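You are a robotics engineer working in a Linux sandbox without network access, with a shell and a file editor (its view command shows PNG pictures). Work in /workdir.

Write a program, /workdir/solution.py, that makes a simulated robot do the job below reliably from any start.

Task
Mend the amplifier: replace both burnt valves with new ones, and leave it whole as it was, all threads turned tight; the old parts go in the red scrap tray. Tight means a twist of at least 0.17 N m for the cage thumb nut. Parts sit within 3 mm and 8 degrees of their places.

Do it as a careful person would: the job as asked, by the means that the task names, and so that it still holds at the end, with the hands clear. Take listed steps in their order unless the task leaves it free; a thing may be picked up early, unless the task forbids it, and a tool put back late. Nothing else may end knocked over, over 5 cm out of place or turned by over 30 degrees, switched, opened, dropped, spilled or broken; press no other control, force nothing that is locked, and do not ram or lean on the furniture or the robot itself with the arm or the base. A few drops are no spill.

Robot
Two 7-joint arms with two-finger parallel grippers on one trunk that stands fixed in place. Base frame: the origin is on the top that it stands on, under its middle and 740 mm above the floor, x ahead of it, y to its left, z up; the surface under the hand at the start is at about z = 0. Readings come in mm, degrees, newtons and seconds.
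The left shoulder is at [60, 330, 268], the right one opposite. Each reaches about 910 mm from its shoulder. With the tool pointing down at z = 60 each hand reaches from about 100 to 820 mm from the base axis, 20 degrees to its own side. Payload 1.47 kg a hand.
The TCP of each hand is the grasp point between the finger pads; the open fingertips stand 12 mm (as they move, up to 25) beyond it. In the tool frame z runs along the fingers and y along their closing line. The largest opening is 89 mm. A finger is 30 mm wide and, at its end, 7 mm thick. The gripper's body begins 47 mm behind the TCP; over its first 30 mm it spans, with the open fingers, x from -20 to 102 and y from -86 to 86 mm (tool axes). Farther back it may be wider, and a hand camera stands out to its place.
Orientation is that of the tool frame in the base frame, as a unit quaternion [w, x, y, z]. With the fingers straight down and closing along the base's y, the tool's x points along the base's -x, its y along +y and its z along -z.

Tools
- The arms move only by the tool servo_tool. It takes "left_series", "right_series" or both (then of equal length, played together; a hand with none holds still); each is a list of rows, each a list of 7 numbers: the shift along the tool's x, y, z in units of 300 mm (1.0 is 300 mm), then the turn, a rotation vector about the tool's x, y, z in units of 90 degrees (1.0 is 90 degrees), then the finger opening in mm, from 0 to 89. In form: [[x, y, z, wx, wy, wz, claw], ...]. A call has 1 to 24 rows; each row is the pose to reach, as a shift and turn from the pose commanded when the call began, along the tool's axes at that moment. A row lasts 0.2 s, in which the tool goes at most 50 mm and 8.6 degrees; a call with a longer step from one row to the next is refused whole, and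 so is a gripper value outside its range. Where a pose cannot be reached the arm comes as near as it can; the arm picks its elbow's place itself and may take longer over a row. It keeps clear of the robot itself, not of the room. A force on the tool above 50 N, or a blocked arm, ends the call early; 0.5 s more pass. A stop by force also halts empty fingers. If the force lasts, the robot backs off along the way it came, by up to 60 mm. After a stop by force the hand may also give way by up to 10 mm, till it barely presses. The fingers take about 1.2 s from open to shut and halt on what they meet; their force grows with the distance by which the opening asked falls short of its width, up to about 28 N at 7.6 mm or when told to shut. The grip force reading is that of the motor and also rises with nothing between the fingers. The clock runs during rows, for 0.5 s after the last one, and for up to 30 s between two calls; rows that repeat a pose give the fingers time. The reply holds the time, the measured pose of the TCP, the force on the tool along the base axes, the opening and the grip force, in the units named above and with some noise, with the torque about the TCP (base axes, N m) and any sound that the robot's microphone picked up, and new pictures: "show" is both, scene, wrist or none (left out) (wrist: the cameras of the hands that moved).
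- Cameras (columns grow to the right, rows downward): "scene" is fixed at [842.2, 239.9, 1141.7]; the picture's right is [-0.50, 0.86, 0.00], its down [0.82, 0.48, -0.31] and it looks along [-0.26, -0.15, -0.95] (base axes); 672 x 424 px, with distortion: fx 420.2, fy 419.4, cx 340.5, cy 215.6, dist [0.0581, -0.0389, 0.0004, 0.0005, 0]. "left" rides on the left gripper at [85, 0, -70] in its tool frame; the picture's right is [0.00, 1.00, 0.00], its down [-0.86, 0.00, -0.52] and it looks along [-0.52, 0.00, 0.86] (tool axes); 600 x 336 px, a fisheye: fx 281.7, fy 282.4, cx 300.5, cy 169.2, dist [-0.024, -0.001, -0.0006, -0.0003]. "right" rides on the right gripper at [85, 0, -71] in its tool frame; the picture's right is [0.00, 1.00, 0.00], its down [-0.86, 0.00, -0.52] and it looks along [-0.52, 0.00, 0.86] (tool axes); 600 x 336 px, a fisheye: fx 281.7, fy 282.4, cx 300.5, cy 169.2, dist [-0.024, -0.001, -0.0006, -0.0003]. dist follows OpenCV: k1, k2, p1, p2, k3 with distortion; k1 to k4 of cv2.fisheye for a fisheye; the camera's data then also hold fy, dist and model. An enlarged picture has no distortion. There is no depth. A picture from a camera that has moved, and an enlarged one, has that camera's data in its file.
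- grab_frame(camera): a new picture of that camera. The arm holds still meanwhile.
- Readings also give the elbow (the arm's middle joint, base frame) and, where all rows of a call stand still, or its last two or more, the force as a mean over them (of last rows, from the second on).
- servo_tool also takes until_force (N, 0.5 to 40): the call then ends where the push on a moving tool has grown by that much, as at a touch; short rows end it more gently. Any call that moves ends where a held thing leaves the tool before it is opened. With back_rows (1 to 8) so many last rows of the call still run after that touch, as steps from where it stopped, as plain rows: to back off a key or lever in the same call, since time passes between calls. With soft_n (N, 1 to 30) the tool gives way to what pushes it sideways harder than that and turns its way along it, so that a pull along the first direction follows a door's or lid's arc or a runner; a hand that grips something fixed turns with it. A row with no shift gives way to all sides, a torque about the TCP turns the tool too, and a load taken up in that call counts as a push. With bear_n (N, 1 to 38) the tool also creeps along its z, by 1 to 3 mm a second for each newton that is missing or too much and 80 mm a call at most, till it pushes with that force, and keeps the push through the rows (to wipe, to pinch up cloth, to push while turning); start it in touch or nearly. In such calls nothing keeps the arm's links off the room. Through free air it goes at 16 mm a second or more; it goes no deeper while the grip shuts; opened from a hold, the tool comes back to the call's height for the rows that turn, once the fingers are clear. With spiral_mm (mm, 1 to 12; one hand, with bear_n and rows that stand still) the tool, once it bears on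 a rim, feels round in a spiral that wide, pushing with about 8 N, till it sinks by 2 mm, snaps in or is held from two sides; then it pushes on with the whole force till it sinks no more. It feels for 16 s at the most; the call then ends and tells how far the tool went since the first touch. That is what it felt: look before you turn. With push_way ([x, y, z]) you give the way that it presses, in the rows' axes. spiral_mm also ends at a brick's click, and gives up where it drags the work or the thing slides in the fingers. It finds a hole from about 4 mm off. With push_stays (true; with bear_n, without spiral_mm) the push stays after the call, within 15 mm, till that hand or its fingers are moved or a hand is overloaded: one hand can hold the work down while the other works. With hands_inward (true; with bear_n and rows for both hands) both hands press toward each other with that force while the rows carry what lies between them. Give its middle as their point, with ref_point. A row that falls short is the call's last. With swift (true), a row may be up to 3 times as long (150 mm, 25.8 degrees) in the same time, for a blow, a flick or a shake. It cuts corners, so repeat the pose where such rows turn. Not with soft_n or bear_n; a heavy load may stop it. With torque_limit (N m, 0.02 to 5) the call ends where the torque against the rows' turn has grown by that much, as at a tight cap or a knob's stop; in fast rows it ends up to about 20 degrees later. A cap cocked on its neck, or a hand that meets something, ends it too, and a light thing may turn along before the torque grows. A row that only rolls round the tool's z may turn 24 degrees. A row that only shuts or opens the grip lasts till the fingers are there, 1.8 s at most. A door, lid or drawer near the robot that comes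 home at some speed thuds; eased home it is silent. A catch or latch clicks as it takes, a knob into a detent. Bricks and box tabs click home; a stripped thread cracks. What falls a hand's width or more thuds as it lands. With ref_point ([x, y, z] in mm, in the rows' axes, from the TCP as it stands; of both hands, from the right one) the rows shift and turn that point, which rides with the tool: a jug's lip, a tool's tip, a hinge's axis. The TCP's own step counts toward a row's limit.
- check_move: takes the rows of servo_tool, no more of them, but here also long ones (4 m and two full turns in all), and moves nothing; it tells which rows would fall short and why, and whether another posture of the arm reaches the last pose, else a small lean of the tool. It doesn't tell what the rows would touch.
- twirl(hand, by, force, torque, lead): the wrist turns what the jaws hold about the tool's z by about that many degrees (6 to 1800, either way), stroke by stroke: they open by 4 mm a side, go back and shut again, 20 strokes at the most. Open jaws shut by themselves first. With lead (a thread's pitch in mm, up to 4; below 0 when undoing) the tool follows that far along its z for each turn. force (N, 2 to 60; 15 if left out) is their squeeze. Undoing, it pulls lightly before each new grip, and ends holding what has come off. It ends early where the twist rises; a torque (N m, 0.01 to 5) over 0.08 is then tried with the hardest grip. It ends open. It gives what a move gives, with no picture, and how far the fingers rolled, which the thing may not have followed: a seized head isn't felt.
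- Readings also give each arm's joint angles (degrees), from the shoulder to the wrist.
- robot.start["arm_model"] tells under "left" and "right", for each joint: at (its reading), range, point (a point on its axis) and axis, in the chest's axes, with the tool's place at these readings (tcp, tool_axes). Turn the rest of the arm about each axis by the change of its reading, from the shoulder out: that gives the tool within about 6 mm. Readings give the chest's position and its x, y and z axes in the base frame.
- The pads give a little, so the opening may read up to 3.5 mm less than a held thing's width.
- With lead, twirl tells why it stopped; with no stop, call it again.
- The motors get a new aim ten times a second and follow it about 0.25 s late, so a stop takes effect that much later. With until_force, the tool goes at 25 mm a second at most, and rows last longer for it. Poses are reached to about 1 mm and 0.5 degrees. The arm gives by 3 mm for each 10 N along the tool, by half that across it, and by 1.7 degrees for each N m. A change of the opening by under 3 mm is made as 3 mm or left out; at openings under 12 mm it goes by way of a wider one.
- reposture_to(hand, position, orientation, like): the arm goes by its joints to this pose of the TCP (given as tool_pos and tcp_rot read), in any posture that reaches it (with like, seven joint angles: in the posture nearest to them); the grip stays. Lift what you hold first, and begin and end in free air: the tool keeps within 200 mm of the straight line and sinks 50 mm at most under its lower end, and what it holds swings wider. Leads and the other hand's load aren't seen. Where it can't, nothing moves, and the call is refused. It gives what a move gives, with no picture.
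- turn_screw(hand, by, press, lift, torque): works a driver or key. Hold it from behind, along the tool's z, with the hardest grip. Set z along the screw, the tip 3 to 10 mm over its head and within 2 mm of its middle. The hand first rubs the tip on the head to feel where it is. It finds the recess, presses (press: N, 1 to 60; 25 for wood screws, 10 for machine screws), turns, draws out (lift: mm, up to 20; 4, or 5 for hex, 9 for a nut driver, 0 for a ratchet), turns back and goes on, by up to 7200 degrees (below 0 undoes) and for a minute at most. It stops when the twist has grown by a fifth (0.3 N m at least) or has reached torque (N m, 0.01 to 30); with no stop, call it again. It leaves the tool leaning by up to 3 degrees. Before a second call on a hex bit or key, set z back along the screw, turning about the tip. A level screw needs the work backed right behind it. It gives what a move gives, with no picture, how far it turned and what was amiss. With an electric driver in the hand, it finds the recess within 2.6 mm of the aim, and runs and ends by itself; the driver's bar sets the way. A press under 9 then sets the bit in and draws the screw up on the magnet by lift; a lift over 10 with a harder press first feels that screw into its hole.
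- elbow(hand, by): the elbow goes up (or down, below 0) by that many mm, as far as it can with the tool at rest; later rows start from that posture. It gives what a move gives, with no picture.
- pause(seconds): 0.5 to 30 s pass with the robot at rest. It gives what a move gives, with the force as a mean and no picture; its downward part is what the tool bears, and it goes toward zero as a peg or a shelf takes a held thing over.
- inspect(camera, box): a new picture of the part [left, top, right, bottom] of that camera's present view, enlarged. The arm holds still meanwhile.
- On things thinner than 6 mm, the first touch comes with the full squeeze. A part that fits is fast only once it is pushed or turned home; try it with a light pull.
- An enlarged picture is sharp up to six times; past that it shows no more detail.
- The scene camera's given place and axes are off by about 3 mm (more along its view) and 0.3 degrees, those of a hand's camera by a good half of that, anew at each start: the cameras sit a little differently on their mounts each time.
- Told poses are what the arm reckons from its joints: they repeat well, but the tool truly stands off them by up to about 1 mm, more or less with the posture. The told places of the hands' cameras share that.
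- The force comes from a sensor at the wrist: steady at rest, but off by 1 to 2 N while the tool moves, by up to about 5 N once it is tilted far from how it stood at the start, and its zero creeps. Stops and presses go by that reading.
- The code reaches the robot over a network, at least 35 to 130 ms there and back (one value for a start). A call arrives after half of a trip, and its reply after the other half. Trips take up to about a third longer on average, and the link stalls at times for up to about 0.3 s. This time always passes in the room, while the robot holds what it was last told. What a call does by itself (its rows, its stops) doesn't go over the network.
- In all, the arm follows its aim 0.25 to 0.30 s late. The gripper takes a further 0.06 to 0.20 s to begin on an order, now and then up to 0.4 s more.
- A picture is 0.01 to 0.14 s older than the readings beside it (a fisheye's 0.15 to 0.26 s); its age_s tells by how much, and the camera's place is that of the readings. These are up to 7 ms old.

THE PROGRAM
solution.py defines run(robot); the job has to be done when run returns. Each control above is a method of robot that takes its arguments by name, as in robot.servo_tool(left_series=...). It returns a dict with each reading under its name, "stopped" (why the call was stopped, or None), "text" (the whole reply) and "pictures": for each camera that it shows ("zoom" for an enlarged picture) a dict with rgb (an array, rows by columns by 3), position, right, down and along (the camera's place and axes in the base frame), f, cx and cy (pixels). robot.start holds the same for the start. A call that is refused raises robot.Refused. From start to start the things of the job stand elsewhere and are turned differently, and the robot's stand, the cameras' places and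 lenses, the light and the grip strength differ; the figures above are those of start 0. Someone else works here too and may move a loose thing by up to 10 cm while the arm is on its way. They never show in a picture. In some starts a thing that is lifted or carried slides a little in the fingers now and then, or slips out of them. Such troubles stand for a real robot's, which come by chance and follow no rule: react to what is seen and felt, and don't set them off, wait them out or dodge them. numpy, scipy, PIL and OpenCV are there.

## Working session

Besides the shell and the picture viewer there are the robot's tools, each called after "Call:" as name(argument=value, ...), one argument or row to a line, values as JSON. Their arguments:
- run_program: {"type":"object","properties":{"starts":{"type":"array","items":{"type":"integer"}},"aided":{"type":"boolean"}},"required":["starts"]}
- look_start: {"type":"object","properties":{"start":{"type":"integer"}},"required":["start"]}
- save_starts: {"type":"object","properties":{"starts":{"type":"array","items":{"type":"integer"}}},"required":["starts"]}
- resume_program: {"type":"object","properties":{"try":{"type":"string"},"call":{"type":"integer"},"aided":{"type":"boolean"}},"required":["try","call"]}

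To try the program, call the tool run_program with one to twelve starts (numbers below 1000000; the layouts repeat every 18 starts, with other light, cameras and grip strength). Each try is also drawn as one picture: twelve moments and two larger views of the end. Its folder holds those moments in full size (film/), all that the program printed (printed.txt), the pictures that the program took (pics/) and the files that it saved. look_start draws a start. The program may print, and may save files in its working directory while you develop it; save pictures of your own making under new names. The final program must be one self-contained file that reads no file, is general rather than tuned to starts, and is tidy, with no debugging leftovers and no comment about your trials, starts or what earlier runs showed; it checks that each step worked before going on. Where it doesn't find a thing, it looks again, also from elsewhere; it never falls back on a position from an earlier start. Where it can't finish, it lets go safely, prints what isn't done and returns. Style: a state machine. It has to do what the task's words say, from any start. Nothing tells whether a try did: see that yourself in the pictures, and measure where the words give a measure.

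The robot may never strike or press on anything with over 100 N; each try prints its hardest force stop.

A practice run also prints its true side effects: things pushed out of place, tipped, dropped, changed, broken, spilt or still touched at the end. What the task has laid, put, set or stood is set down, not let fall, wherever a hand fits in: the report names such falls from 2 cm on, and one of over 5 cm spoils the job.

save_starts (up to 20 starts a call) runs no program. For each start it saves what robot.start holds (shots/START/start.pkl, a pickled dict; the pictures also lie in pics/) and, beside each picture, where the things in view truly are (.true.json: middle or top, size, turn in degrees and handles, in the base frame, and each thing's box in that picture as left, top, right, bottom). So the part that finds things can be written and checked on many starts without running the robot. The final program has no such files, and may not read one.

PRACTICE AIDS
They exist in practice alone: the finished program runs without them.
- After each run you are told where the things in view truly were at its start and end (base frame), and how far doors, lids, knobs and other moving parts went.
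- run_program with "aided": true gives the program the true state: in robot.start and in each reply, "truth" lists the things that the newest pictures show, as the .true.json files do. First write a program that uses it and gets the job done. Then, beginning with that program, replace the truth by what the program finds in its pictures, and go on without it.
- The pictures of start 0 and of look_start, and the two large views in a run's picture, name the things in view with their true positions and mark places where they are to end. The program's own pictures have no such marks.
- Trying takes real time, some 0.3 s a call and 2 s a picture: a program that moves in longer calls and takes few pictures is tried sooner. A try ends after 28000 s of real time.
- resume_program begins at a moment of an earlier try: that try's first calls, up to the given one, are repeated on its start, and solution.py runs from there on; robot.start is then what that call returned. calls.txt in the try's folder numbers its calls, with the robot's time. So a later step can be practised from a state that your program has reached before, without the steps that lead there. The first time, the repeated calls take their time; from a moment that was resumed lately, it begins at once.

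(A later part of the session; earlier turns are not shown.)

```bash
cd /workdir; ls; wc src/*.py; cat mk.sh
```

```text
__pycache__
dbg.py
ed.py
lab.py
m1.py
m2.py
m3.py
m4.py
m5.py
m6.py
m7.py
m8.py
m_a.txt
m_b.txt
mk.sh
mock.py
mocks.sh
mont.py
old
p1.py
p2.py
p3.py
p4.py
pics
pk.py
runs
shots
solution.py
src
start0
sumtruth.py
t1.py
t10.py
t11.py
t12.py
t13.py
t14.py
t15.py
t16.py
t17.py
t18.py
t19.py
t2.py
t20.py
t21.py
t22.py
t23.py
t24.py
t25.py
t26.py
t27.py
t28.py
t29.py
t3.py
t30.py
t31.py
t32.py
t33.py
t34.py
t35.py
t36.py
t37.py
t38.py
t4.py
t5.py
t6.py
t7.py
t8.py
t9.py
ts.sh
tt.sh
v
   148    542   4273 src/a_geom.py
   234   1399  10982 src/b_arm.py
    70    185   3345 src/base0.py
   136    777   6669 src/c_view.py
   200   1478  11001 src/d_fit.py
    91    605   5162 src/dev.py
    19     79   1144 src/e1.py
     1      3     17 src/e10.py
     3      3     25 src/e11.py
     3      6     54 src/e12.py
    29    158   1487 src/e13.py
     4      9     79 src/e14.py
    23     99   1039 src/e15.py
    27    103   1104 src/e16.py
    17    108    841 src/e17.py
    10     48    370 src/e18.py
    22     54   1026 src/e2.py
    31    143   1270 src/e3.py
    25    128    992 src/e4.py
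    57    333   2822 src/e5.py
    39    217   2131 src/e6.py
    25    153   1358 src/e7.py
    17    120    919 src/e8.py
    32    127   1042 src/e9.py
    79    559   4101 src/e_plan.py
   224   1451  11019 src/f_things.py
   167   1233   9737 src/g_room.py
   477   2890  24278 src/h_hand.py
   717   3721  34635 src/i_job.py
  2927  16731 142922 total
#!/bin/bash
# mk.sh name... : solution.py = library + named parts
cd /workdir/src; cat [a-z]_*.py $(for n in "$@"; do echo $n.py; done) > ../solution.py; python3 -m py_compile ../solution.py
```

```bash
cd /workdir; cat src/i_job.py
```

```text
# ---------------------------------------------------------------- the job

PITCH, SNUG, TIGHT, TIGHT_ENOUGH = 1.0, 0.13, 0.24, 0.2
ON_RIM = 10.8
SHUT, NUT_SHUT, NUT_GAPE = 2.0, NUT_WIDTH - 14, NUT_WIDTH + 8
PASSING, FIRM = ("passing",), ("passing", "firm")
HANDOVERS = {giver: Pose((500, -130 * way, 270), axes_from(level(80 * way) + 0.84 * EZ, EZ) @ turn(EZ, 15 * way))
             for giver, way in (("right", 1), ("left", -1))}
TURNOVER, FINGER_GAP = Pose((500, -60, 280), axes_from(EY + EZ, EZ) @ turn(EX, -35)), 2.5
LAST_RESORTS = {"give_up": "lower_loads", "lower_loads": "finish", "finish": "report"}


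class Job:
    """The state machine: each state does one step, checks it and names the next state.

    A state that fails raises a Setback, which leads through recover and survey back to choose."""

    def __init__(self, robot):
        self.link, self.room = Link(robot), Room()
        hands = {side: Hand(self.link, side, self.room) for side in HANDS}
        self.left, self.right = self.hands = tuple(hands.values())
        self.left.other, self.right.other = self.right, self.left
        for side, hand in hands.items():
            hand.camera = Camera(self.link, side, hands)
        self.scene = Camera(self.link, "scene", hands)
        self.first_views = [self.scene.lens, self.left.camera.lens, self.right.camera.lens]
        self.hand = self.part = self.socket = self.purpose = self.grip = self.stroke = None
        self.measured = False
        self.visits, self.setbacks = collections.Counter(), collections.Counter()

    def step(self, state):
        self.visits[state] += 1
        try:
            return getattr(self, state)()
        except (Setback, self.link.robot.Refused, np.linalg.LinAlgError) as setback:
            print(f"{state}: {setback}")
            self.setbacks[state] += 1
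            hopeless = self.setbacks[state] >= 6 or sum(self.setbacks.values()) >= 20
            return LAST_RESORTS.get(state, "give_up" if hopeless else "recover")

    def nearest(self, point):
        return sorted(self.hands, key=lambda hand: hand.span(point))

    # ---- deciding

    def choose(self):
        room, cage = self.room, [self.room.cage]
        if self.visits["choose"] > 150:
            return "give_up"
        for self.hand in self.hands:
            if self.hand.load:
                self.part = self.hand.load
                return "use_load"
        steps = [(room.nuts + cage + room.burnt, "missing", "search_seats"),
                 (room.nuts, "stray", "fetch_part"), (room.nuts, "fitted", "undo_nut"), (cage, "fitted", "lift_cage"),
                 (room.burnt, "loose", "fetch_lying"), (room.burnt, "fitted", "pull_valve"),
                 (room.new, "started", "press_valve"), (room.new, "missing", "search_seats"),
                 (room.new, "standing", "fetch_standing"), (room.new, "loose", "fetch_lying"),
                 (cage, "loose", "fetch_part"), (room.nuts, "started", "tighten_nut"),
                 (room.nuts, "loose", "fetch_part")]
        for parts, state, step in steps:
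            for self.part in parts:
                if self.part.state == state:
                    return step if self.measured or state == "missing" else "measure"
        return "finish"

    def use_load(self):
        room, part = self.room, self.part
        if part in room.burnt:
            return "scrap" if self.hand is self.left else "set_aside"
        if part in room.new:
            return "measure" if self.purpose == "plug" and not self.measured else self.purpose
        if self.hand is self.right:
            return "take_nut_back"
        if any(other.state != "mended" for other in room.new + [room.cage] if other is not part):
            return "park"
        if part is room.cage:
            return "fit_cage" if self.measured else "park"
        return "fit_nut" if self.measured else "measure"

    # ---- looking over the table

    def survey(self):
        room, known = self.room, self.room.amplifier
        views, self.first_views = self.first_views, []
        for side in (90, 0, -90):
            self.left.go_home()
            self.right.go_home()
            views.append(self.right.look(vec(580, -240, 0), 900, 480, -side))
            self.right.go_home()
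            views += [self.left.look(point, 900, 480, side) for point in (vec(560, 100, 0), vec(600, 420, 0))]
            views.append(self.scene.whole())
            if room.furnish(views):
                break
        else:
            raise Setback("the amplifier, the tray and the valve block are not all in sight")
        if known and np.all(np.less(known.gap(room.amplifier), (9, 3))):
            room.amplifier = known
        room.map_floor(views)
        return "choose"

    def measure(self):
        """Fixes the amplifier's pose by its two posts."""
        hand, room, places = self.left, self.room, []
        self.right.go_home()
        for seat in room.posts:
            nut = next((nut for nut in room.nuts if nut.seat is seat and nut.state in ON_SEAT), None)
            outline = nut_outline if nut else stud_outline if room.cage.state in ON_SEAT else post_outline
            pose, height = (room.where(nut), NUT_HEIGHT) if nut else (room.amplifier * seat, STUD_TOP - CAGE_TOP)
            if hand.camera.error.any():
                swings = ((45, -45), (100, 10), (-10, -100))[self.setbacks["measure"] % 3]
                views = [hand.look(pose(EZ * height), 32, 170, hand.outward(pose.p) + swing, 16) for swing in swings]
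            else:
                views = hand.calibrate(outline, pose, height, 32, 155)
            fit = fit_outline(views, outline, seek_outline(views, outline, pose, 16, 0, 0.8), [2, 2, 0, 0, 0, 0])
            if fit.support < 0.45:
                raise Setback("a post of the amplifier is not where it was")
            places.append(fit.pose.p)
        if abs(norm((places[0] - places[1])[:2]) - 2 * POST_X) > 1.5:
            raise Setback("the amplifier's posts do not match")
        room.amplifier = flat_pose(*np.mean(places, 0)[:2], heading(places[0] - places[1]))
        self.measured = True
        return "choose"

    def check_seat(self):
        """Looks whether the part that was just fitted sits right down."""
        hand, part = self.hand, self.part
        seat = self.room.where(part)
        pose = hand.sight(part, seat, [0.7, 0.7, 5, 0, 0, 0])
        if pose is None or abs(pose.p[2] - seat.p[2]) > 3:
            pose = hand.see_seated(part, seat)
        if pose is None:
            part.state, part.pose = "missing", seat
        elif pose.p[2] - seat.p[2] > 3:
            self.reopen(part.seat, pose)
        else:
            return "choose"
        raise Setback(f"the {part.name} does not sit in its place")

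    def reopen(self, seat, pose):
        """Notes that the part is on that seat with that pose, and has to come off it."""
        part = self.part
        part.state = "standing" if part in self.room.new else "fitted"
        part.seat, part.pose, part.rise = seat, pose, max(0.0, pose.p[2] - seat.p[2])

    # ---- searching for a missing part

    def pick_out(self, parts, places):
        """Looks closely at the likely places in turn, for parts of one sort. Tells whether all were found."""
        room, parts, looks = self.room, list(parts), 0
        swings = ((70, -70), (110, -20), (20, -110))[self.part.misses % 3]
        for near in places:
            if not parts or looks >= 6:
                break
            if distance_to(room.part_boxes(), near(EZ * 10)[None])[0] < 8:
                continue
            part, looks = parts[0], looks + 1
            hand = self.nearest(near.p)[0] if part.kind == "valve" else self.left
            hand.other.go_home()
            pose = hand.see_loose(part, near, swings)
            if pose:
                scrapped, stray = part in room.burnt and room.in_tray(pose.p), part.kind == "nut" and near.p[2] > 0
                part.state, part.pose = "scrapped" if scrapped else "stray" if stray else "loose", pose
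                parts.pop(0)
        return not parts

    def search_seats(self):
        room, part = self.room, self.part
        for seat in room.free_seats(part) if part.pose else ():
            place = room.amplifier * seat
            if norm((place.p - part.pose.p)[:2]) < 35:
                hand = self.nearest(place.p)[0] if part in room.new else self.left
                hand.other.go_home()
                pose = hand.see_seated(part, place)
                if pose:
                    self.reopen(seat, pose)
                    return "choose"
        by_block = part in room.new and (part.pose is None or norm(part.pose.p - room.block.p) < 170)
        return "search_block" if by_block else "search_near"

    def search_near(self):
        part = self.part
        centre = part.pose.p * (1, 1, 0)
        hand = self.nearest(centre)[0]
        hand.other.go_home()
        views = hand.look_round(centre, 260, 400, (80, -80))
        if views and self.pick_out([part], self.room.likely_places(part.kind, views, centre, 220)):
            return "choose"
        return "search_block" if part in self.room.new else "search_table"

    def search_block(self):
        """Looks for the new valves in the block's holes, then round about it."""
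        hand, room = self.right, self.room
        self.left.go_home()
        wide = hand.look(room.block.p, 300, 400, 100)
        fit = fit_outline([wide], block_outline, room.block, [8, 8, 0, 0, 0, 5], fine=1.0)
        if fit.support < 0.4:
            raise Setback("the valve block is not where it was")
        if hand.camera.error.any():
            views = [hand.look(fit.pose(EZ * 30), 130, 240, hand.outward(fit.pose.p) + swing, 22) for swing in (90, -90)]
        else:
            views = hand.calibrate(block_outline, fit.pose, BLOCK_HEIGHT, 130, 240)
        room.block = fit_outline(views, block_outline, fit.pose, [4, 4, 0, 0, 0, 2]).pose
        for valve in room.new:
            if valve.state == "standing" and valve.pose.p[2] < SEATED_HEIGHT - 10:
                valve.state = "missing"
        wanted = [valve for valve in room.new if valve.state == "missing"]
        for x in both(HOLE_X):
            hole = room.block * flat_pose(x, 0, 0, STANDING_HEIGHT)
            fit = fit_outline(views, valve_outline, hole, [2, 2, 0, 3, 3, 0], block_boxes(room.block))
            if wanted and fit.support > 0.45:
                valve = wanted.pop(0)
                valve.state, valve.pose = "standing", fit.pose
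        if not wanted or self.pick_out(wanted, room.likely_places("valve", [wide] + views, room.block.p, 260)):
            return "choose"
        self.part = next(valve for valve in wanted if valve.state == "missing")
        return "search_table"

    def search_table(self):
        room, part = self.room, self.part
        centres = [vec(x, y, 0) for x in (340, 620) for y in (-380, -120, 140, 400)]
        for centre in sorted(centres, key=lambda centre: norm(centre - (part.pose or room.block).p)):
            hand = self.nearest(centre)[0]
            hand.other.go_home()
            views = hand.look_round(centre, 260, 400, (80, -80))
            if views and self.pick_out([part], room.likely_places(part.kind, views, centre, 180)[:3]):
                return "choose"
        if part in room.burnt and part.misses:
            part.state = "lost"
        raise Setback(f"the {part.name} is not found")

    def find_again(self):
        """Looks where a valve that was just moved has come to rest."""
        valve = self.part
        valve.state, base = "missing", valve.pose(EZ * VALVE_BASE)
        self.pick_out([valve], [flat_pose(base[0], base[1], 0, self.room.floor_under(base))])
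        return "choose"

    # ---- nuts and cage

    def grasp_nut(self, direction):
        """Shuts on a nut that is on its post, with the wrist ready for a stroke that way."""
        hand, nut = self.left, self.part
        pose = self.room.where(nut)
        self.right.go_home()
        hand.fly(from_above(pose, NUT_GRIP + 45, hand.outward(pose.p) - pose.yaw), 36)
        pose = hand.sight(nut, pose, [4, 4, 0, 0, 0, 0])
        if pose is None:
            raise Setback("the thumb nut is not where it was")
        self.hand, self.stroke = hand, hand.wind_up(direction)
        hand.close_on(nut, from_above(pose, NUT_GRIP, hand.aim.yaw - pose.yaw), NUT_WIDTH)

    def undo_nut(self):
        """Turns the nut stroke by stroke, until a light pull lifts it."""
        hand, nut = self.left, self.part
        self.grasp_nut(-1)
        lead = PITCH * self.stroke / 360
        for _ in range(12):
            rows = [(hand.aim, NUT_SHUT)] + hand.rolls(hand.aim, self.stroke, NUT_SHUT, lead)
            end, pull = rows[-1][0], bool(nut.rise > 4.2)
            nut.rise -= lead
            stopped = hand.play(rows + [(end.advanced(-3), NUT_SHUT)] * 3 * pull, swift=True)
            if stopped or abs(hand.opening - NUT_WIDTH) > 3:
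                nut.state, nut.pose = "missing", self.room.where(nut)
                raise Setback("the fingers have lost the thumb nut")
            if pull and hand.force[2] > -2.5:
                hand.carry(nut, hand.pose * from_above(flat_pose(0, 0, 0), NUT_GRIP, 0).inverse())
                hand.draw_out(20, 5)
                return "choose"
            hand.play([(end, NUT_SHUT)] * pull + [(end, NUT_GAPE)] + hand.rolls(end, -self.stroke, NUT_GAPE))
        nut.state, nut.pose = "missing", self.room.amplifier * nut.seat
        raise Setback("the thumb nut does not come off")

    def lift_cage(self):
        hand, cage = self.left, self.part
        pose = self.room.where(cage)
        side = hand.easiest(pose.p, (pose.yaw, pose.yaw + 180))[0] - pose.yaw
        self.right.go_home()
        hand.fly(from_above(pose, CAGE_GRIP + 60, side), 75)
        pose = hand.sight(cage, pose, [4, 4, 0, 0, 0, 3])
        if pose is None:
            raise Setback("the cage is not where it was")
        hand.take(cage, pose, from_above(pose, CAGE_GRIP, side), CAGE_WIDTH)
        hand.draw_out(18, 5)
        hand.move(hand.aim.advanced(-100), step=20)
        return "choose"

    def park(self):
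        """Sets a nut or the cage on bare table; a nut leaves the cage its place."""
        hand, room, part, reserved = self.left, self.room, self.part, []
        hand.raise_elbow()
        hand.see_load()
        if part is not room.cage and room.cage.state == "fitted":
            hold = from_above(flat_pose(0, 0, 0), CAGE_GRIP, 0).inverse()
            reserved = [cage_box(place) for place in itertools.islice(hand.parkings(room.cage, hold), 1)]
        for place in itertools.islice(hand.parkings(part, part.hold, reserved), 80):
            tool = place * part.hold.inverse()
            if hand.try_flight(tool.moved(EZ * 30)):
                hand.set_down(tool, "loose")
                part.pose = flat_pose(*part.pose.p[:2], part.pose.yaw)
                return "choose"
        hand.go_home()
< truncated lines 303-399 >
...ver, taker, nut = self.right, self.left, self.part
        giver.fly(TURNOVER * nut.hold.inverse())
        pose, reach = giver.pose * nut.hold, nut.hold.p[2] - fingertip(NUT_HEIGHT) - FINGER_GAP
        taker.fly(by_the_edge(pose, reach).advanced(-45), NUT_WIDTH + 14)
        seen = taker.sight(nut, pose, [3, 4, 0, 0, 0, 0])
        giver.check_load()
        if seen is None:
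            raise Setback("the thumb nut is not seen in the right hand")
        aside = (seen.p - pose.p) @ pose.R[:, 1] * pose.R[:, 1]
        taker.take_over(nut, seen, by_the_edge(pose.moved(aside), reach), NUT_WIDTH)
        giver.go_home()
        return "choose"

    def tighten_nut(self):
        self.grasp_nut(1)
        return "screw_down"

    def screw_down(self):
        """Runs the nut down in quick strokes until it is snug, then takes it anew and tightens it slowly."""
        hand, nut, snug = self.left, self.part, False
        for _ in range(14):
            hand.grip(NUT_SHUT)
            if abs(hand.opening - NUT_WIDTH) > 3:
                nut.state, nut.pose = "missing", self.room.where(nut)
                raise Setback("the fingers have lost the thumb nut")
            start, stroke = hand.aim, 150 if snug else self.stroke
            lead = min(PITCH * stroke / 360, nut.rise)
            stopped = hand.play(hand.rolls(start, stroke, NUT_SHUT, lead, 6.5 if snug else 23.5), swift=True,
                                torque_limit=TIGHT if snug else SNUG)
            if snug and abs(hand.torque[2]) >= TIGHT_ENOUGH:
                nut.state, nut.rise = "mended", 0.0
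                hand.grip(NUT_GAPE)
                hand.move(hand.aim.advanced(-45))
                return "check_seat"
            turned = (start.yaw - hand.aim.yaw + 5) % 360 - 5
            snug, lead = bool(stopped), lead * turned / stroke
            nut.rise -= lead
            end = start * Pose(EZ * lead, turn(EZ, turned))
            hand.play([(hand.aim, NUT_GAPE)] + hand.rolls(end, -turned, NUT_GAPE))
        nut.state = "fitted"
        raise Setback("the thumb nut does not get tight")

    # ---- burnt valves

    def pull_valve(self):
        hand, room, valve = self.left, self.room, self.part
        pose = room.where(valve)
        side = hand.easiest(pose.p, (pose.yaw + 90, pose.yaw - 90))[0] - pose.yaw
        self.right.go_home()
        hand.fly(from_above(pose, VALVE_GRIP + 75, side), 44)
        fit = fit_outline([hand.camera.close_up(room.amplifier(EZ * DECK), 130)], amplifier_outline(False),
                          room.amplifier, [2, 2, 0, 0, 0, 1], room.boxes_above(TRANSFORMER_TOP + 5), fine=0.8)
        if fit.support < 0.35 or norm(fit.pose.p - room.amplifier.p) > 2.5:
            self.measured = False
            raise Setback("the amplifier is not where it was")
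        hand.take(valve, pose, from_above(pose, VALVE_GRIP, side), GLASS_WIDTH)
        hand.draw_out(27, 3)
        hand.move(hand.aim.advanced(-105), step=30)
        return "choose"

    def see_tray(self):
        """Looks at the tray anew, and returns that view."""
        room = self.room
        view = self.left.look(room.tray(EZ * 15), 150, 300, None, 12)
        near = seek_outline([view], tray_outline, room.tray, 24, 4, 2.0)
        fit = fit_outline([view], tray_outline, near, [4, 4, 0, 0, 0, 2], fine=1.0)
        if fit.support * fit.seen < 0.4:
            raise Setback("the tray is not where it was")
        room.tray = fit.pose
        return view

    def scrap(self):
        hand, room = self.left, self.room
        hand.raise_elbow()
        hand.see_load()
        self.see_tray()
        options, others = [], [other.box(other.pose) for other in room.burnt if other.state == "scrapped"]
        for x, y, yaw in itertools.product(range(-50, 51, 10), range(-70, 71, 10), range(0, 360, 15)):
            spine = flat_pose(x, y, yaw)(np.outer((-14, 0, 25, 50), EX))
            to_walls = np.min((71, 96) - np.abs(spine[:, :2]))
            spare = min(to_walls, distance_to(others, room.tray(spine) + EZ * 18).min()) - 16
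            if spare > 6:
                place = room.tray * flat_pose(x, y, yaw)
                inward = wrap(place.yaw + 180 - hand.outward(place.p))
                options.append((max(inward / 40, -inward / 12) - min(spare, 24) / 5, *place.p[:2], place.yaw))
        hand.lay_down(options, TRAY_FLOOR, "scrapped")
        return "check_tray"

    def check_tray(self):
        """Counts the valves in the tray and notes how they lie."""
        room, view, poses = self.room, self.see_tray(), []
        for merit, near in Plan([view], room.tray.p, 120, 3.0).locate(base_pattern(TRAY_FLOOR), [0], 5, 28):
            if merit > 0.1 and room.in_tray(near.p) and len(poses) < len(room.burnt):
                pose = fit_loose_valve([view], near.p + EZ * TRAY_FLOOR, [])
                if pose and all(norm(pose.p - other.p) > 22 for other in poses):
                    poses.append(pose)
        for valve in room.burnt:
            if valve.state == "scrapped":
                valve.state, valve.pose = ("scrapped", poses.pop()) if poses else ("missing", valve.pose)
        return "choose"

    # ---- new valves, and valves that lie

    def fetch_standing(self):
        room, valve = self.room, self.part
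        hand = self.nearest(valve.pose.p)[0]
        hand.other.go_home()
        hand.fly(from_above(valve.pose, VALVE_GRIP + 55, hand.outward(valve.pose.p) - valve.pose.yaw), 60)
        pose = hand.circle(valve.pose, room.boxes(valve), [3, 3, 0, 3, 3, 0])
        if pose is None:
            valve.state = "missing"
            return "choose"
        tool, self.socket = hand.top_grip(valve, pose)
        self.purpose = "plug" if self.socket else "set_aside"
        hand.fly(tool.advanced(-55), GLASS_WIDTH + 14)
        hand.take(valve, pose, tool, GLASS_WIDTH)
        hand.draw_out(24, 5)
        hand.move(hand.aim.moved(EZ * 60), step=30)
        return "choose"

    def fetch_lying(self):
        """Decides how to get at a valve: take it as it is wanted, roll it clear first, or move it to open table."""
        valve, hands = self.part, self.nearest(self.part.pose.p)
        ways = [(self.left, FIRM, "scrap") if valve in self.room.burnt else (hands[0], PASSING, "hand_over")]
        ways += [(hand, uses, "set_aside") for uses in (FIRM, ("pinch",)) for hand in hands]
        for self.hand, uses, self.purpose in ways:
            self.grip = self.hand.lying_grip(valve, valve.pose, uses, WIDE_GAPE)
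            self.stroke = not self.grip and valve.rolls < 4 and self.hand.rolling_stroke(valve, uses)
            if self.stroke:
                return "roll_away"
            self.grip = self.grip or self.hand.lying_grip(valve, valve.pose, uses, NARROW_GAPE)
            if self.grip:
                return "pick_up"
        raise Setback(f"the {valve.name} lies where no hand can take it")

    def hover(self, tool, claw):
        """Goes to that pose by a lying valve and returns how the valve has shifted, or None if it is gone."""
        hand, valve = self.hand, self.part
        hand.other.go_home()
        hand.fly(tool, 55)
        pose = hand.sight(valve, valve.pose, [0, 3, 3, 4, 0, 0])
        if pose is None:
            valve.state = "missing"
            return None
        hand.grip(claw)
        shift, valve.pose = pose * valve.pose.inverse(), pose
        return shift

    def pick_up(self):
        hand, valve, (tool, width, gape) = self.hand, self.part, self.grip
        shift = self.hover(tool.advanced(-60), gape)
        if shift:
            hand.take(valve, valve.pose, shift * tool, width - 0.4)
            hand.move(hand.aim.advanced(-40), step=10)
        return "choose"

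    def roll_away(self):
        """Rolls a valve off what it lies against, under the fingertips."""
        hand, valve, (tool, way) = self.hand, self.part, self.stroke
        valve.rolls += 1
        shift = self.hover(tool.moved(EZ * 50), 12)
        if shift is None:
            return "choose"
        tool = shift * tool
        hand.line_up(tool.moved(EZ * 8))
        if not hand.feel(tool.moved(-EZ * 4), 2):
            raise Setback(f"the fingertips do not meet the {valve.name}")
        hand.go(hand.aim.moved(way * 2 * ROLL), step=4, rest=2, bear_n=3)
        hand.move(hand.aim.moved(EZ * 8), step=2)
        hand.move(hand.aim.moved(EZ * 40))
        valve.pose = valve.pose.moved(way * ROLL)
        return "find_again"

    def set_aside(self):
        """Lays a valve on open table, where the hand that is to have it can take it well."""
        hand, room, valve = self.hand, self.room, self.part
        taker, uses = (self.left, FIRM) if valve in room.burnt else (hand, PASSING)

        @functools.cache
        def suits(x, y, yaw):
            poses = [flat_pose(x, y, yaw) * resting_valve(-2, 0).moved(EY * roll) for roll in (-12, 12)]
            return all(taker.lying_grip(valve, pose, uses, WIDE_GAPE) for pose in poses)

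        here, cells, options = hand.pose * valve.hold, room.floor_cells[::3, ::3].reshape(-1, 3), []
        floor_room = room.floor_room()
        cells = np.array([cell for cell in cells[floor_room(cells) > 30]
                          if taker.span(cell) < min(660, taker.other.span(cell) - 30) and hand.span(cell) < 680])
        for yaw in range(0, 360, 20) if len(cells) else ():
            spares = floor_room(cells[:, None] + np.outer((-14, 20, 54), level(yaw))).min(1)
            options += [(norm(cell - here.p) / 100 - min(spare, 75) / 10 + max(0, 380 - hand.span(cell)) / 40
                         + abs(wrap(yaw + 180 - taker.outward(cell))) / 90, *cell[:2], yaw)
                        for cell, spare in zip(cells, spares) if spare > 34]
        hand.other.go_home()
        hand.go_home()
        hand.lay_down(options, 0, "loose", suits)
        return "find_again"

    def hand_over(self):
        """One hand holds the valve up by its base; the other finds its stripe and takes it by the top."""
        giver, taker, valve = self.hand, self.hand.other, self.part
        rolled = rolled_for(valve.hold)
        giver.fly(HANDOVERS[giver.side] * rolled * valve.hold.inverse())
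        giver.see_load()
        pose = giver.pose * valve.hold
        taker.fly(from_above(pose * rolled.inverse(), VALVE_GRIP + 55, 0), 60)
        pose = taker.circle(pose, [], [3, 3, 3, 3, 3, 0])
        giver.check_load()
        if pose is None:
            raise Setback("the valve's stripe is not seen")
        tool, self.socket = taker.top_grip(valve, pose)
        taker.fly(tool.advanced(-55), GLASS_WIDTH + 14)
        taker.take_over(valve, pose, tool, GLASS_WIDTH)
        self.purpose = "plug" if self.socket else "set_aside"
        giver.go_home()
        return "choose"

    def plug(self):
        hand, room, valve = self.hand, self.room, self.part
        seat = room.amplifier * self.socket
        hand.other.go_home()
        hand.fly((seat * valve.hold.inverse()).moved(EZ * 125))
        hand.see_load()
        tool = seat * valve.hold.inverse()
        hand.move(tool.moved(EZ * 125))
        hand.move(tool.moved(EZ * 70), step=20, rest=2)
        rim = seat.moved(EZ * (SOCKET_TOP - SEATED_HEIGHT))
        fit = fit_outline([hand.camera.close_up(rim.p, 28)], socket_outline, rim, [5, 5, 0, 0, 0, 2], fine=0.3)
        if fit.support < 0.5:
            hand.move(tool.moved(EZ * 125))
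            raise Setback("the socket is not where it was")
        seat = seat.moved(fit.pose.p - rim.p)
        self.measured &= norm(fit.pose.p - rim.p) < 2
        snaps = self.link.snaps
        if hand.lower_onto(seat, 14, 7) > ON_RIM:
            hand.grope(10, 4)
        if hand.height_over(seat) > ON_RIM:
            hand.draw_out(20, 4)
            hand.move(tool.moved(EZ * 125), step=20)
            raise Setback("the new valve does not go into its socket")
        if self.link.snaps == snaps:
            hand.push_down(24, tool.p[2] - 1)
        valve.seat, home = self.socket, self.link.snaps > snaps
        hand.let_go("mended" if home else "started", 75, 12)
        return "check_seat" if home else "choose"

    def press_valve(self):
        """Presses a valve that has not snapped in on its top, with shut fingertips, and feels how high it ends."""
        hand, valve, snaps = self.left, self.part, self.link.snaps
        self.hand = hand
        seat = self.room.amplifier * valve.seat
        side = hand.easiest(seat.p, (seat.yaw, seat.yaw + 180))[0] - seat.yaw
        tool = from_above(seat, VALVE_TOP + fingertip(SHUT), side)
        self.right.go_home()
        hand.fly(tool.moved(EZ * 45), 44)
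        pose = hand.sight(valve, seat.moved(EZ * 5), [1.5, 1.5, 6, 3, 3, 0])
        if pose is None:
            valve.state, valve.pose = "missing", seat
            return "choose"
        hand.grip(SHUT)
        hand.line_up(tool.moved(EZ * 18))
        hand.feel(tool.moved(-EZ * 4), 3, 2.5)
        hand.push_down(40, tool.p[2] - 3)
        rise = hand.pose.p[2] - tool.p[2]
        hand.go(tool.moved(EZ * 15), step=5)
        hand.grip(44)
        hand.move(tool.moved(EZ * 45))
        if self.link.snaps == snaps and abs(rise) > 2:
            valve.state, valve.pose = "missing", seat
            raise Setback("the new valve does not go home")
        valve.state = "mended"
        return "check_seat"

    # ---- setbacks, and the end

    def recover(self):
        """Draws back, and doubts more with each setback on the same part."""
        part, self.measured = self.part, False
        if part:
            part.misses += 1
            if part.state in ("loose", "stray", "standing"):
                part.state = "missing"
            elif part.state == "held" and part.misses % 3 == 0:
                self.purpose = "set_aside"
        for hand in self.hands:
            hand.withdraw()
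        return "choose" if self.left.load is self.room.cage and part.misses % 2 else "survey"

    def give_up(self):
        for self.hand in self.hands:
            self.hand.withdraw()
            self.part = self.hand.load
            if self.part and self.part.kind == "valve":
                self.set_aside()
            elif self.part:
                self.park()
        return "finish"

    def lower_loads(self):
        """Lets a load that finds no place straight down onto whatever is beneath it."""
        for hand in self.hands:
            if hand.load and hand.feel(hand.aim.moved(-EZ * hand.aim.p[2]), 3):
                hand.let_go("loose", 60)
        return "finish"

    def finish(self):
        for hand in self.hands:
            hand.try_flight(hand.home, 89)
        return "report"

    def report(self):
        undone = [f"{part.name} ({part.state})" for part in self.room.parts if part.state not in ("mended", "scrapped")]
        print("Not done: " + ", ".join(undone) if undone else "The amplifier is mended.")
        return None


def run(robot):
    job, state = Job(robot), "survey"
    while state:
        state = job.step(state)
```

```bash
cd /workdir; sed -n 300,402p src/i_job.py
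```

```text
                part.pose = flat_pose(*part.pose.p[:2], part.pose.yaw)
                return "choose"
        hand.go_home()
        raise Setback(f"there is no room on the table for the {part.name}")

    def fetch_part(self):
        hand, room, part = self.left, self.room, self.part
        pose, is_cage = part.pose, part is room.cage
        height, width = (CAGE_GRIP, CAGE_WIDTH) if is_cage else (NUT_GRIP, NUT_WIDTH)
        sides = hand.easiest(pose.p, pose.yaw + np.arange(0, 360, 180 if is_cage else 15))
        for gape, side in itertools.product((width + 20, width + 9), np.array(sides) - pose.yaw):
            tool = from_above(pose, height, side)
            onward = [from_above(room.amplifier * part.seat, height + 115, side)] if is_cage else []
            if (room.clearance([tool.moved(EZ * 7), tool.moved(EZ * 50)], gripper_points(gape), part).min() > 4
                    and hand.reaches(tool) and hand.reaches(*onward)):
                break
        else:
            if part.state == "stray":
                part.state = "loose"
                return "choose"
            raise Setback(f"the {part.name} lies where the hand cannot take it")
        self.right.go_home()
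        hand.fly(tool.advanced(-50), gape)
        pose = hand.sight(part, pose, [4, 4, 0, 0, 0, 3 * is_cage])
        if pose is None:
            part.state = "missing"
            return "choose"
        hand.take(part, pose, from_above(pose, height, side), width)
        hand.move(hand.aim.advanced(-40), step=15)
        return "choose"

    def fit_cage(self):
        hand, room, cage = self.left, self.room, self.part
        seat = room.amplifier * cage.seat
        self.right.go_home()
        hand.fly((seat * cage.hold.inverse()).moved(EZ * 122))
        hand.see_load()
        tool = seat * cage.hold.inverse()
        hand.move(tool.moved(EZ * 122))
        if not hand.feel(tool.moved(EZ * 18), 5) and hand.lower_onto(seat, 11) > 3:
            hand.grope(8, 4)
        if hand.height_over(seat) > 3:
            hand.move(tool.moved(EZ * 122), step=15)
            raise Setback("the cage does not go onto its posts")
        hand.let_go("mended", 60, 20)
        return "check_seat"

    def fit_nut(self):
        hand, room, nut = self.left, self.room, self.part
        nut.seat = room.free_seats(nut)[0]
        seat = room.amplifier * nut.seat
        hand.fly(from_above(seat, NUT_GRIP + 48, hand.outward(seat.p) - seat.yaw))
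        self.stroke = hand.wind_up(1)
        hand.grip(hand.claw, rest=1)
        hand.see_load()
        fit = fit_outline([hand.camera.close_up(seat(EZ * 6), 14)], stud_outline, seat, [2.5, 2.5, 0, 0, 0, 0])
        if fit.support < 0.4:
            raise Setback("the post is not where it was")
        seat = Pose(fit.pose.p, turn(EZ, (hand.aim * nut.hold).yaw))
        if hand.lower_onto(seat, 11) > 8.5:
            hand.grope(6, 3)
        rise, held = hand.height_over(seat), nut.hold.inverse()
        if rise <= 2 and self.visits["take_nut_edge"] < 6:
            return "take_nut_edge"
        if not 2 < rise < 8.5:
            hand.move(hand.aim.advanced(-30))
            raise Setback("the thumb nut does not find its post")
        nut.rise = rise
        if norm(held.p - EZ * NUT_GRIP) > 2.5 or angle_between(held.R[:, 2], -EZ) > 3.5:
            hand.let_go("started", 45, 8)
            return "choose"
        nut.state, hand.load = "started", None
        return "screw_down"

    def take_nut_edge(self):
        """A nut that slides over its thread is upside down. Takes it anew so that a part of it stands out sideways."""
        hand, nut = self.left, self.part
        pose = flat_pose(*(hand.pose * nut.hold).p[:2], hand.aim.yaw + 180, CAGE_TOP)
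        hand.let_go("fitted", 15, 10)
        hand.take(nut, pose, by_the_edge(pose, 4), NUT_WIDTH)
        hand.draw_out(20, 5)
        return "turn_nut_over"

    def turn_nut_over(self):
        """The right hand takes the nut by its faces and rolls half a turn."""
        giver, taker, nut = self.left, self.right, self.part
        giver.fly(TURNOVER * nut.hold.inverse())
        giver.see_load()
        pose, tips = giver.pose * nut.hold, PAD_HALF + nut.hold(EZ * NUT_HEIGHT / 2)[0] + FINGER_GAP
        if tips > 9.5:
            raise Setback("too little of the thumb nut stands out")
        tool = pose * Pose((tips + fingertip(NUT_HEIGHT), 0, NUT_HEIGHT / 2), axes_from(-EX, EY))
        taker.fly(tool.advanced(-45), NUT_HEIGHT + 14)
        taker.take_over(nut, pose, tool, NUT_HEIGHT)
        taker.play(taker.rolls(taker.aim, math.copysign(180, sum(taker.roll_room())), taker.claw))
        nut.hold *= Pose(EZ * NUT_HEIGHT, turn(EX, 180))
        return "take_nut_back"

    def take_nut_back(self):
        giver, taker, nut = self.right, self.left, self.part
        giver.fly(TURNOVER * nut.hold.inverse())
        pose, reach = giver.pose * nut.hold, nut.hold.p[2] - fingertip(NUT_HEIGHT) - FINGER_GAP
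        taker.fly(by_the_edge(pose, reach).advanced(-45), NUT_WIDTH + 14)
```

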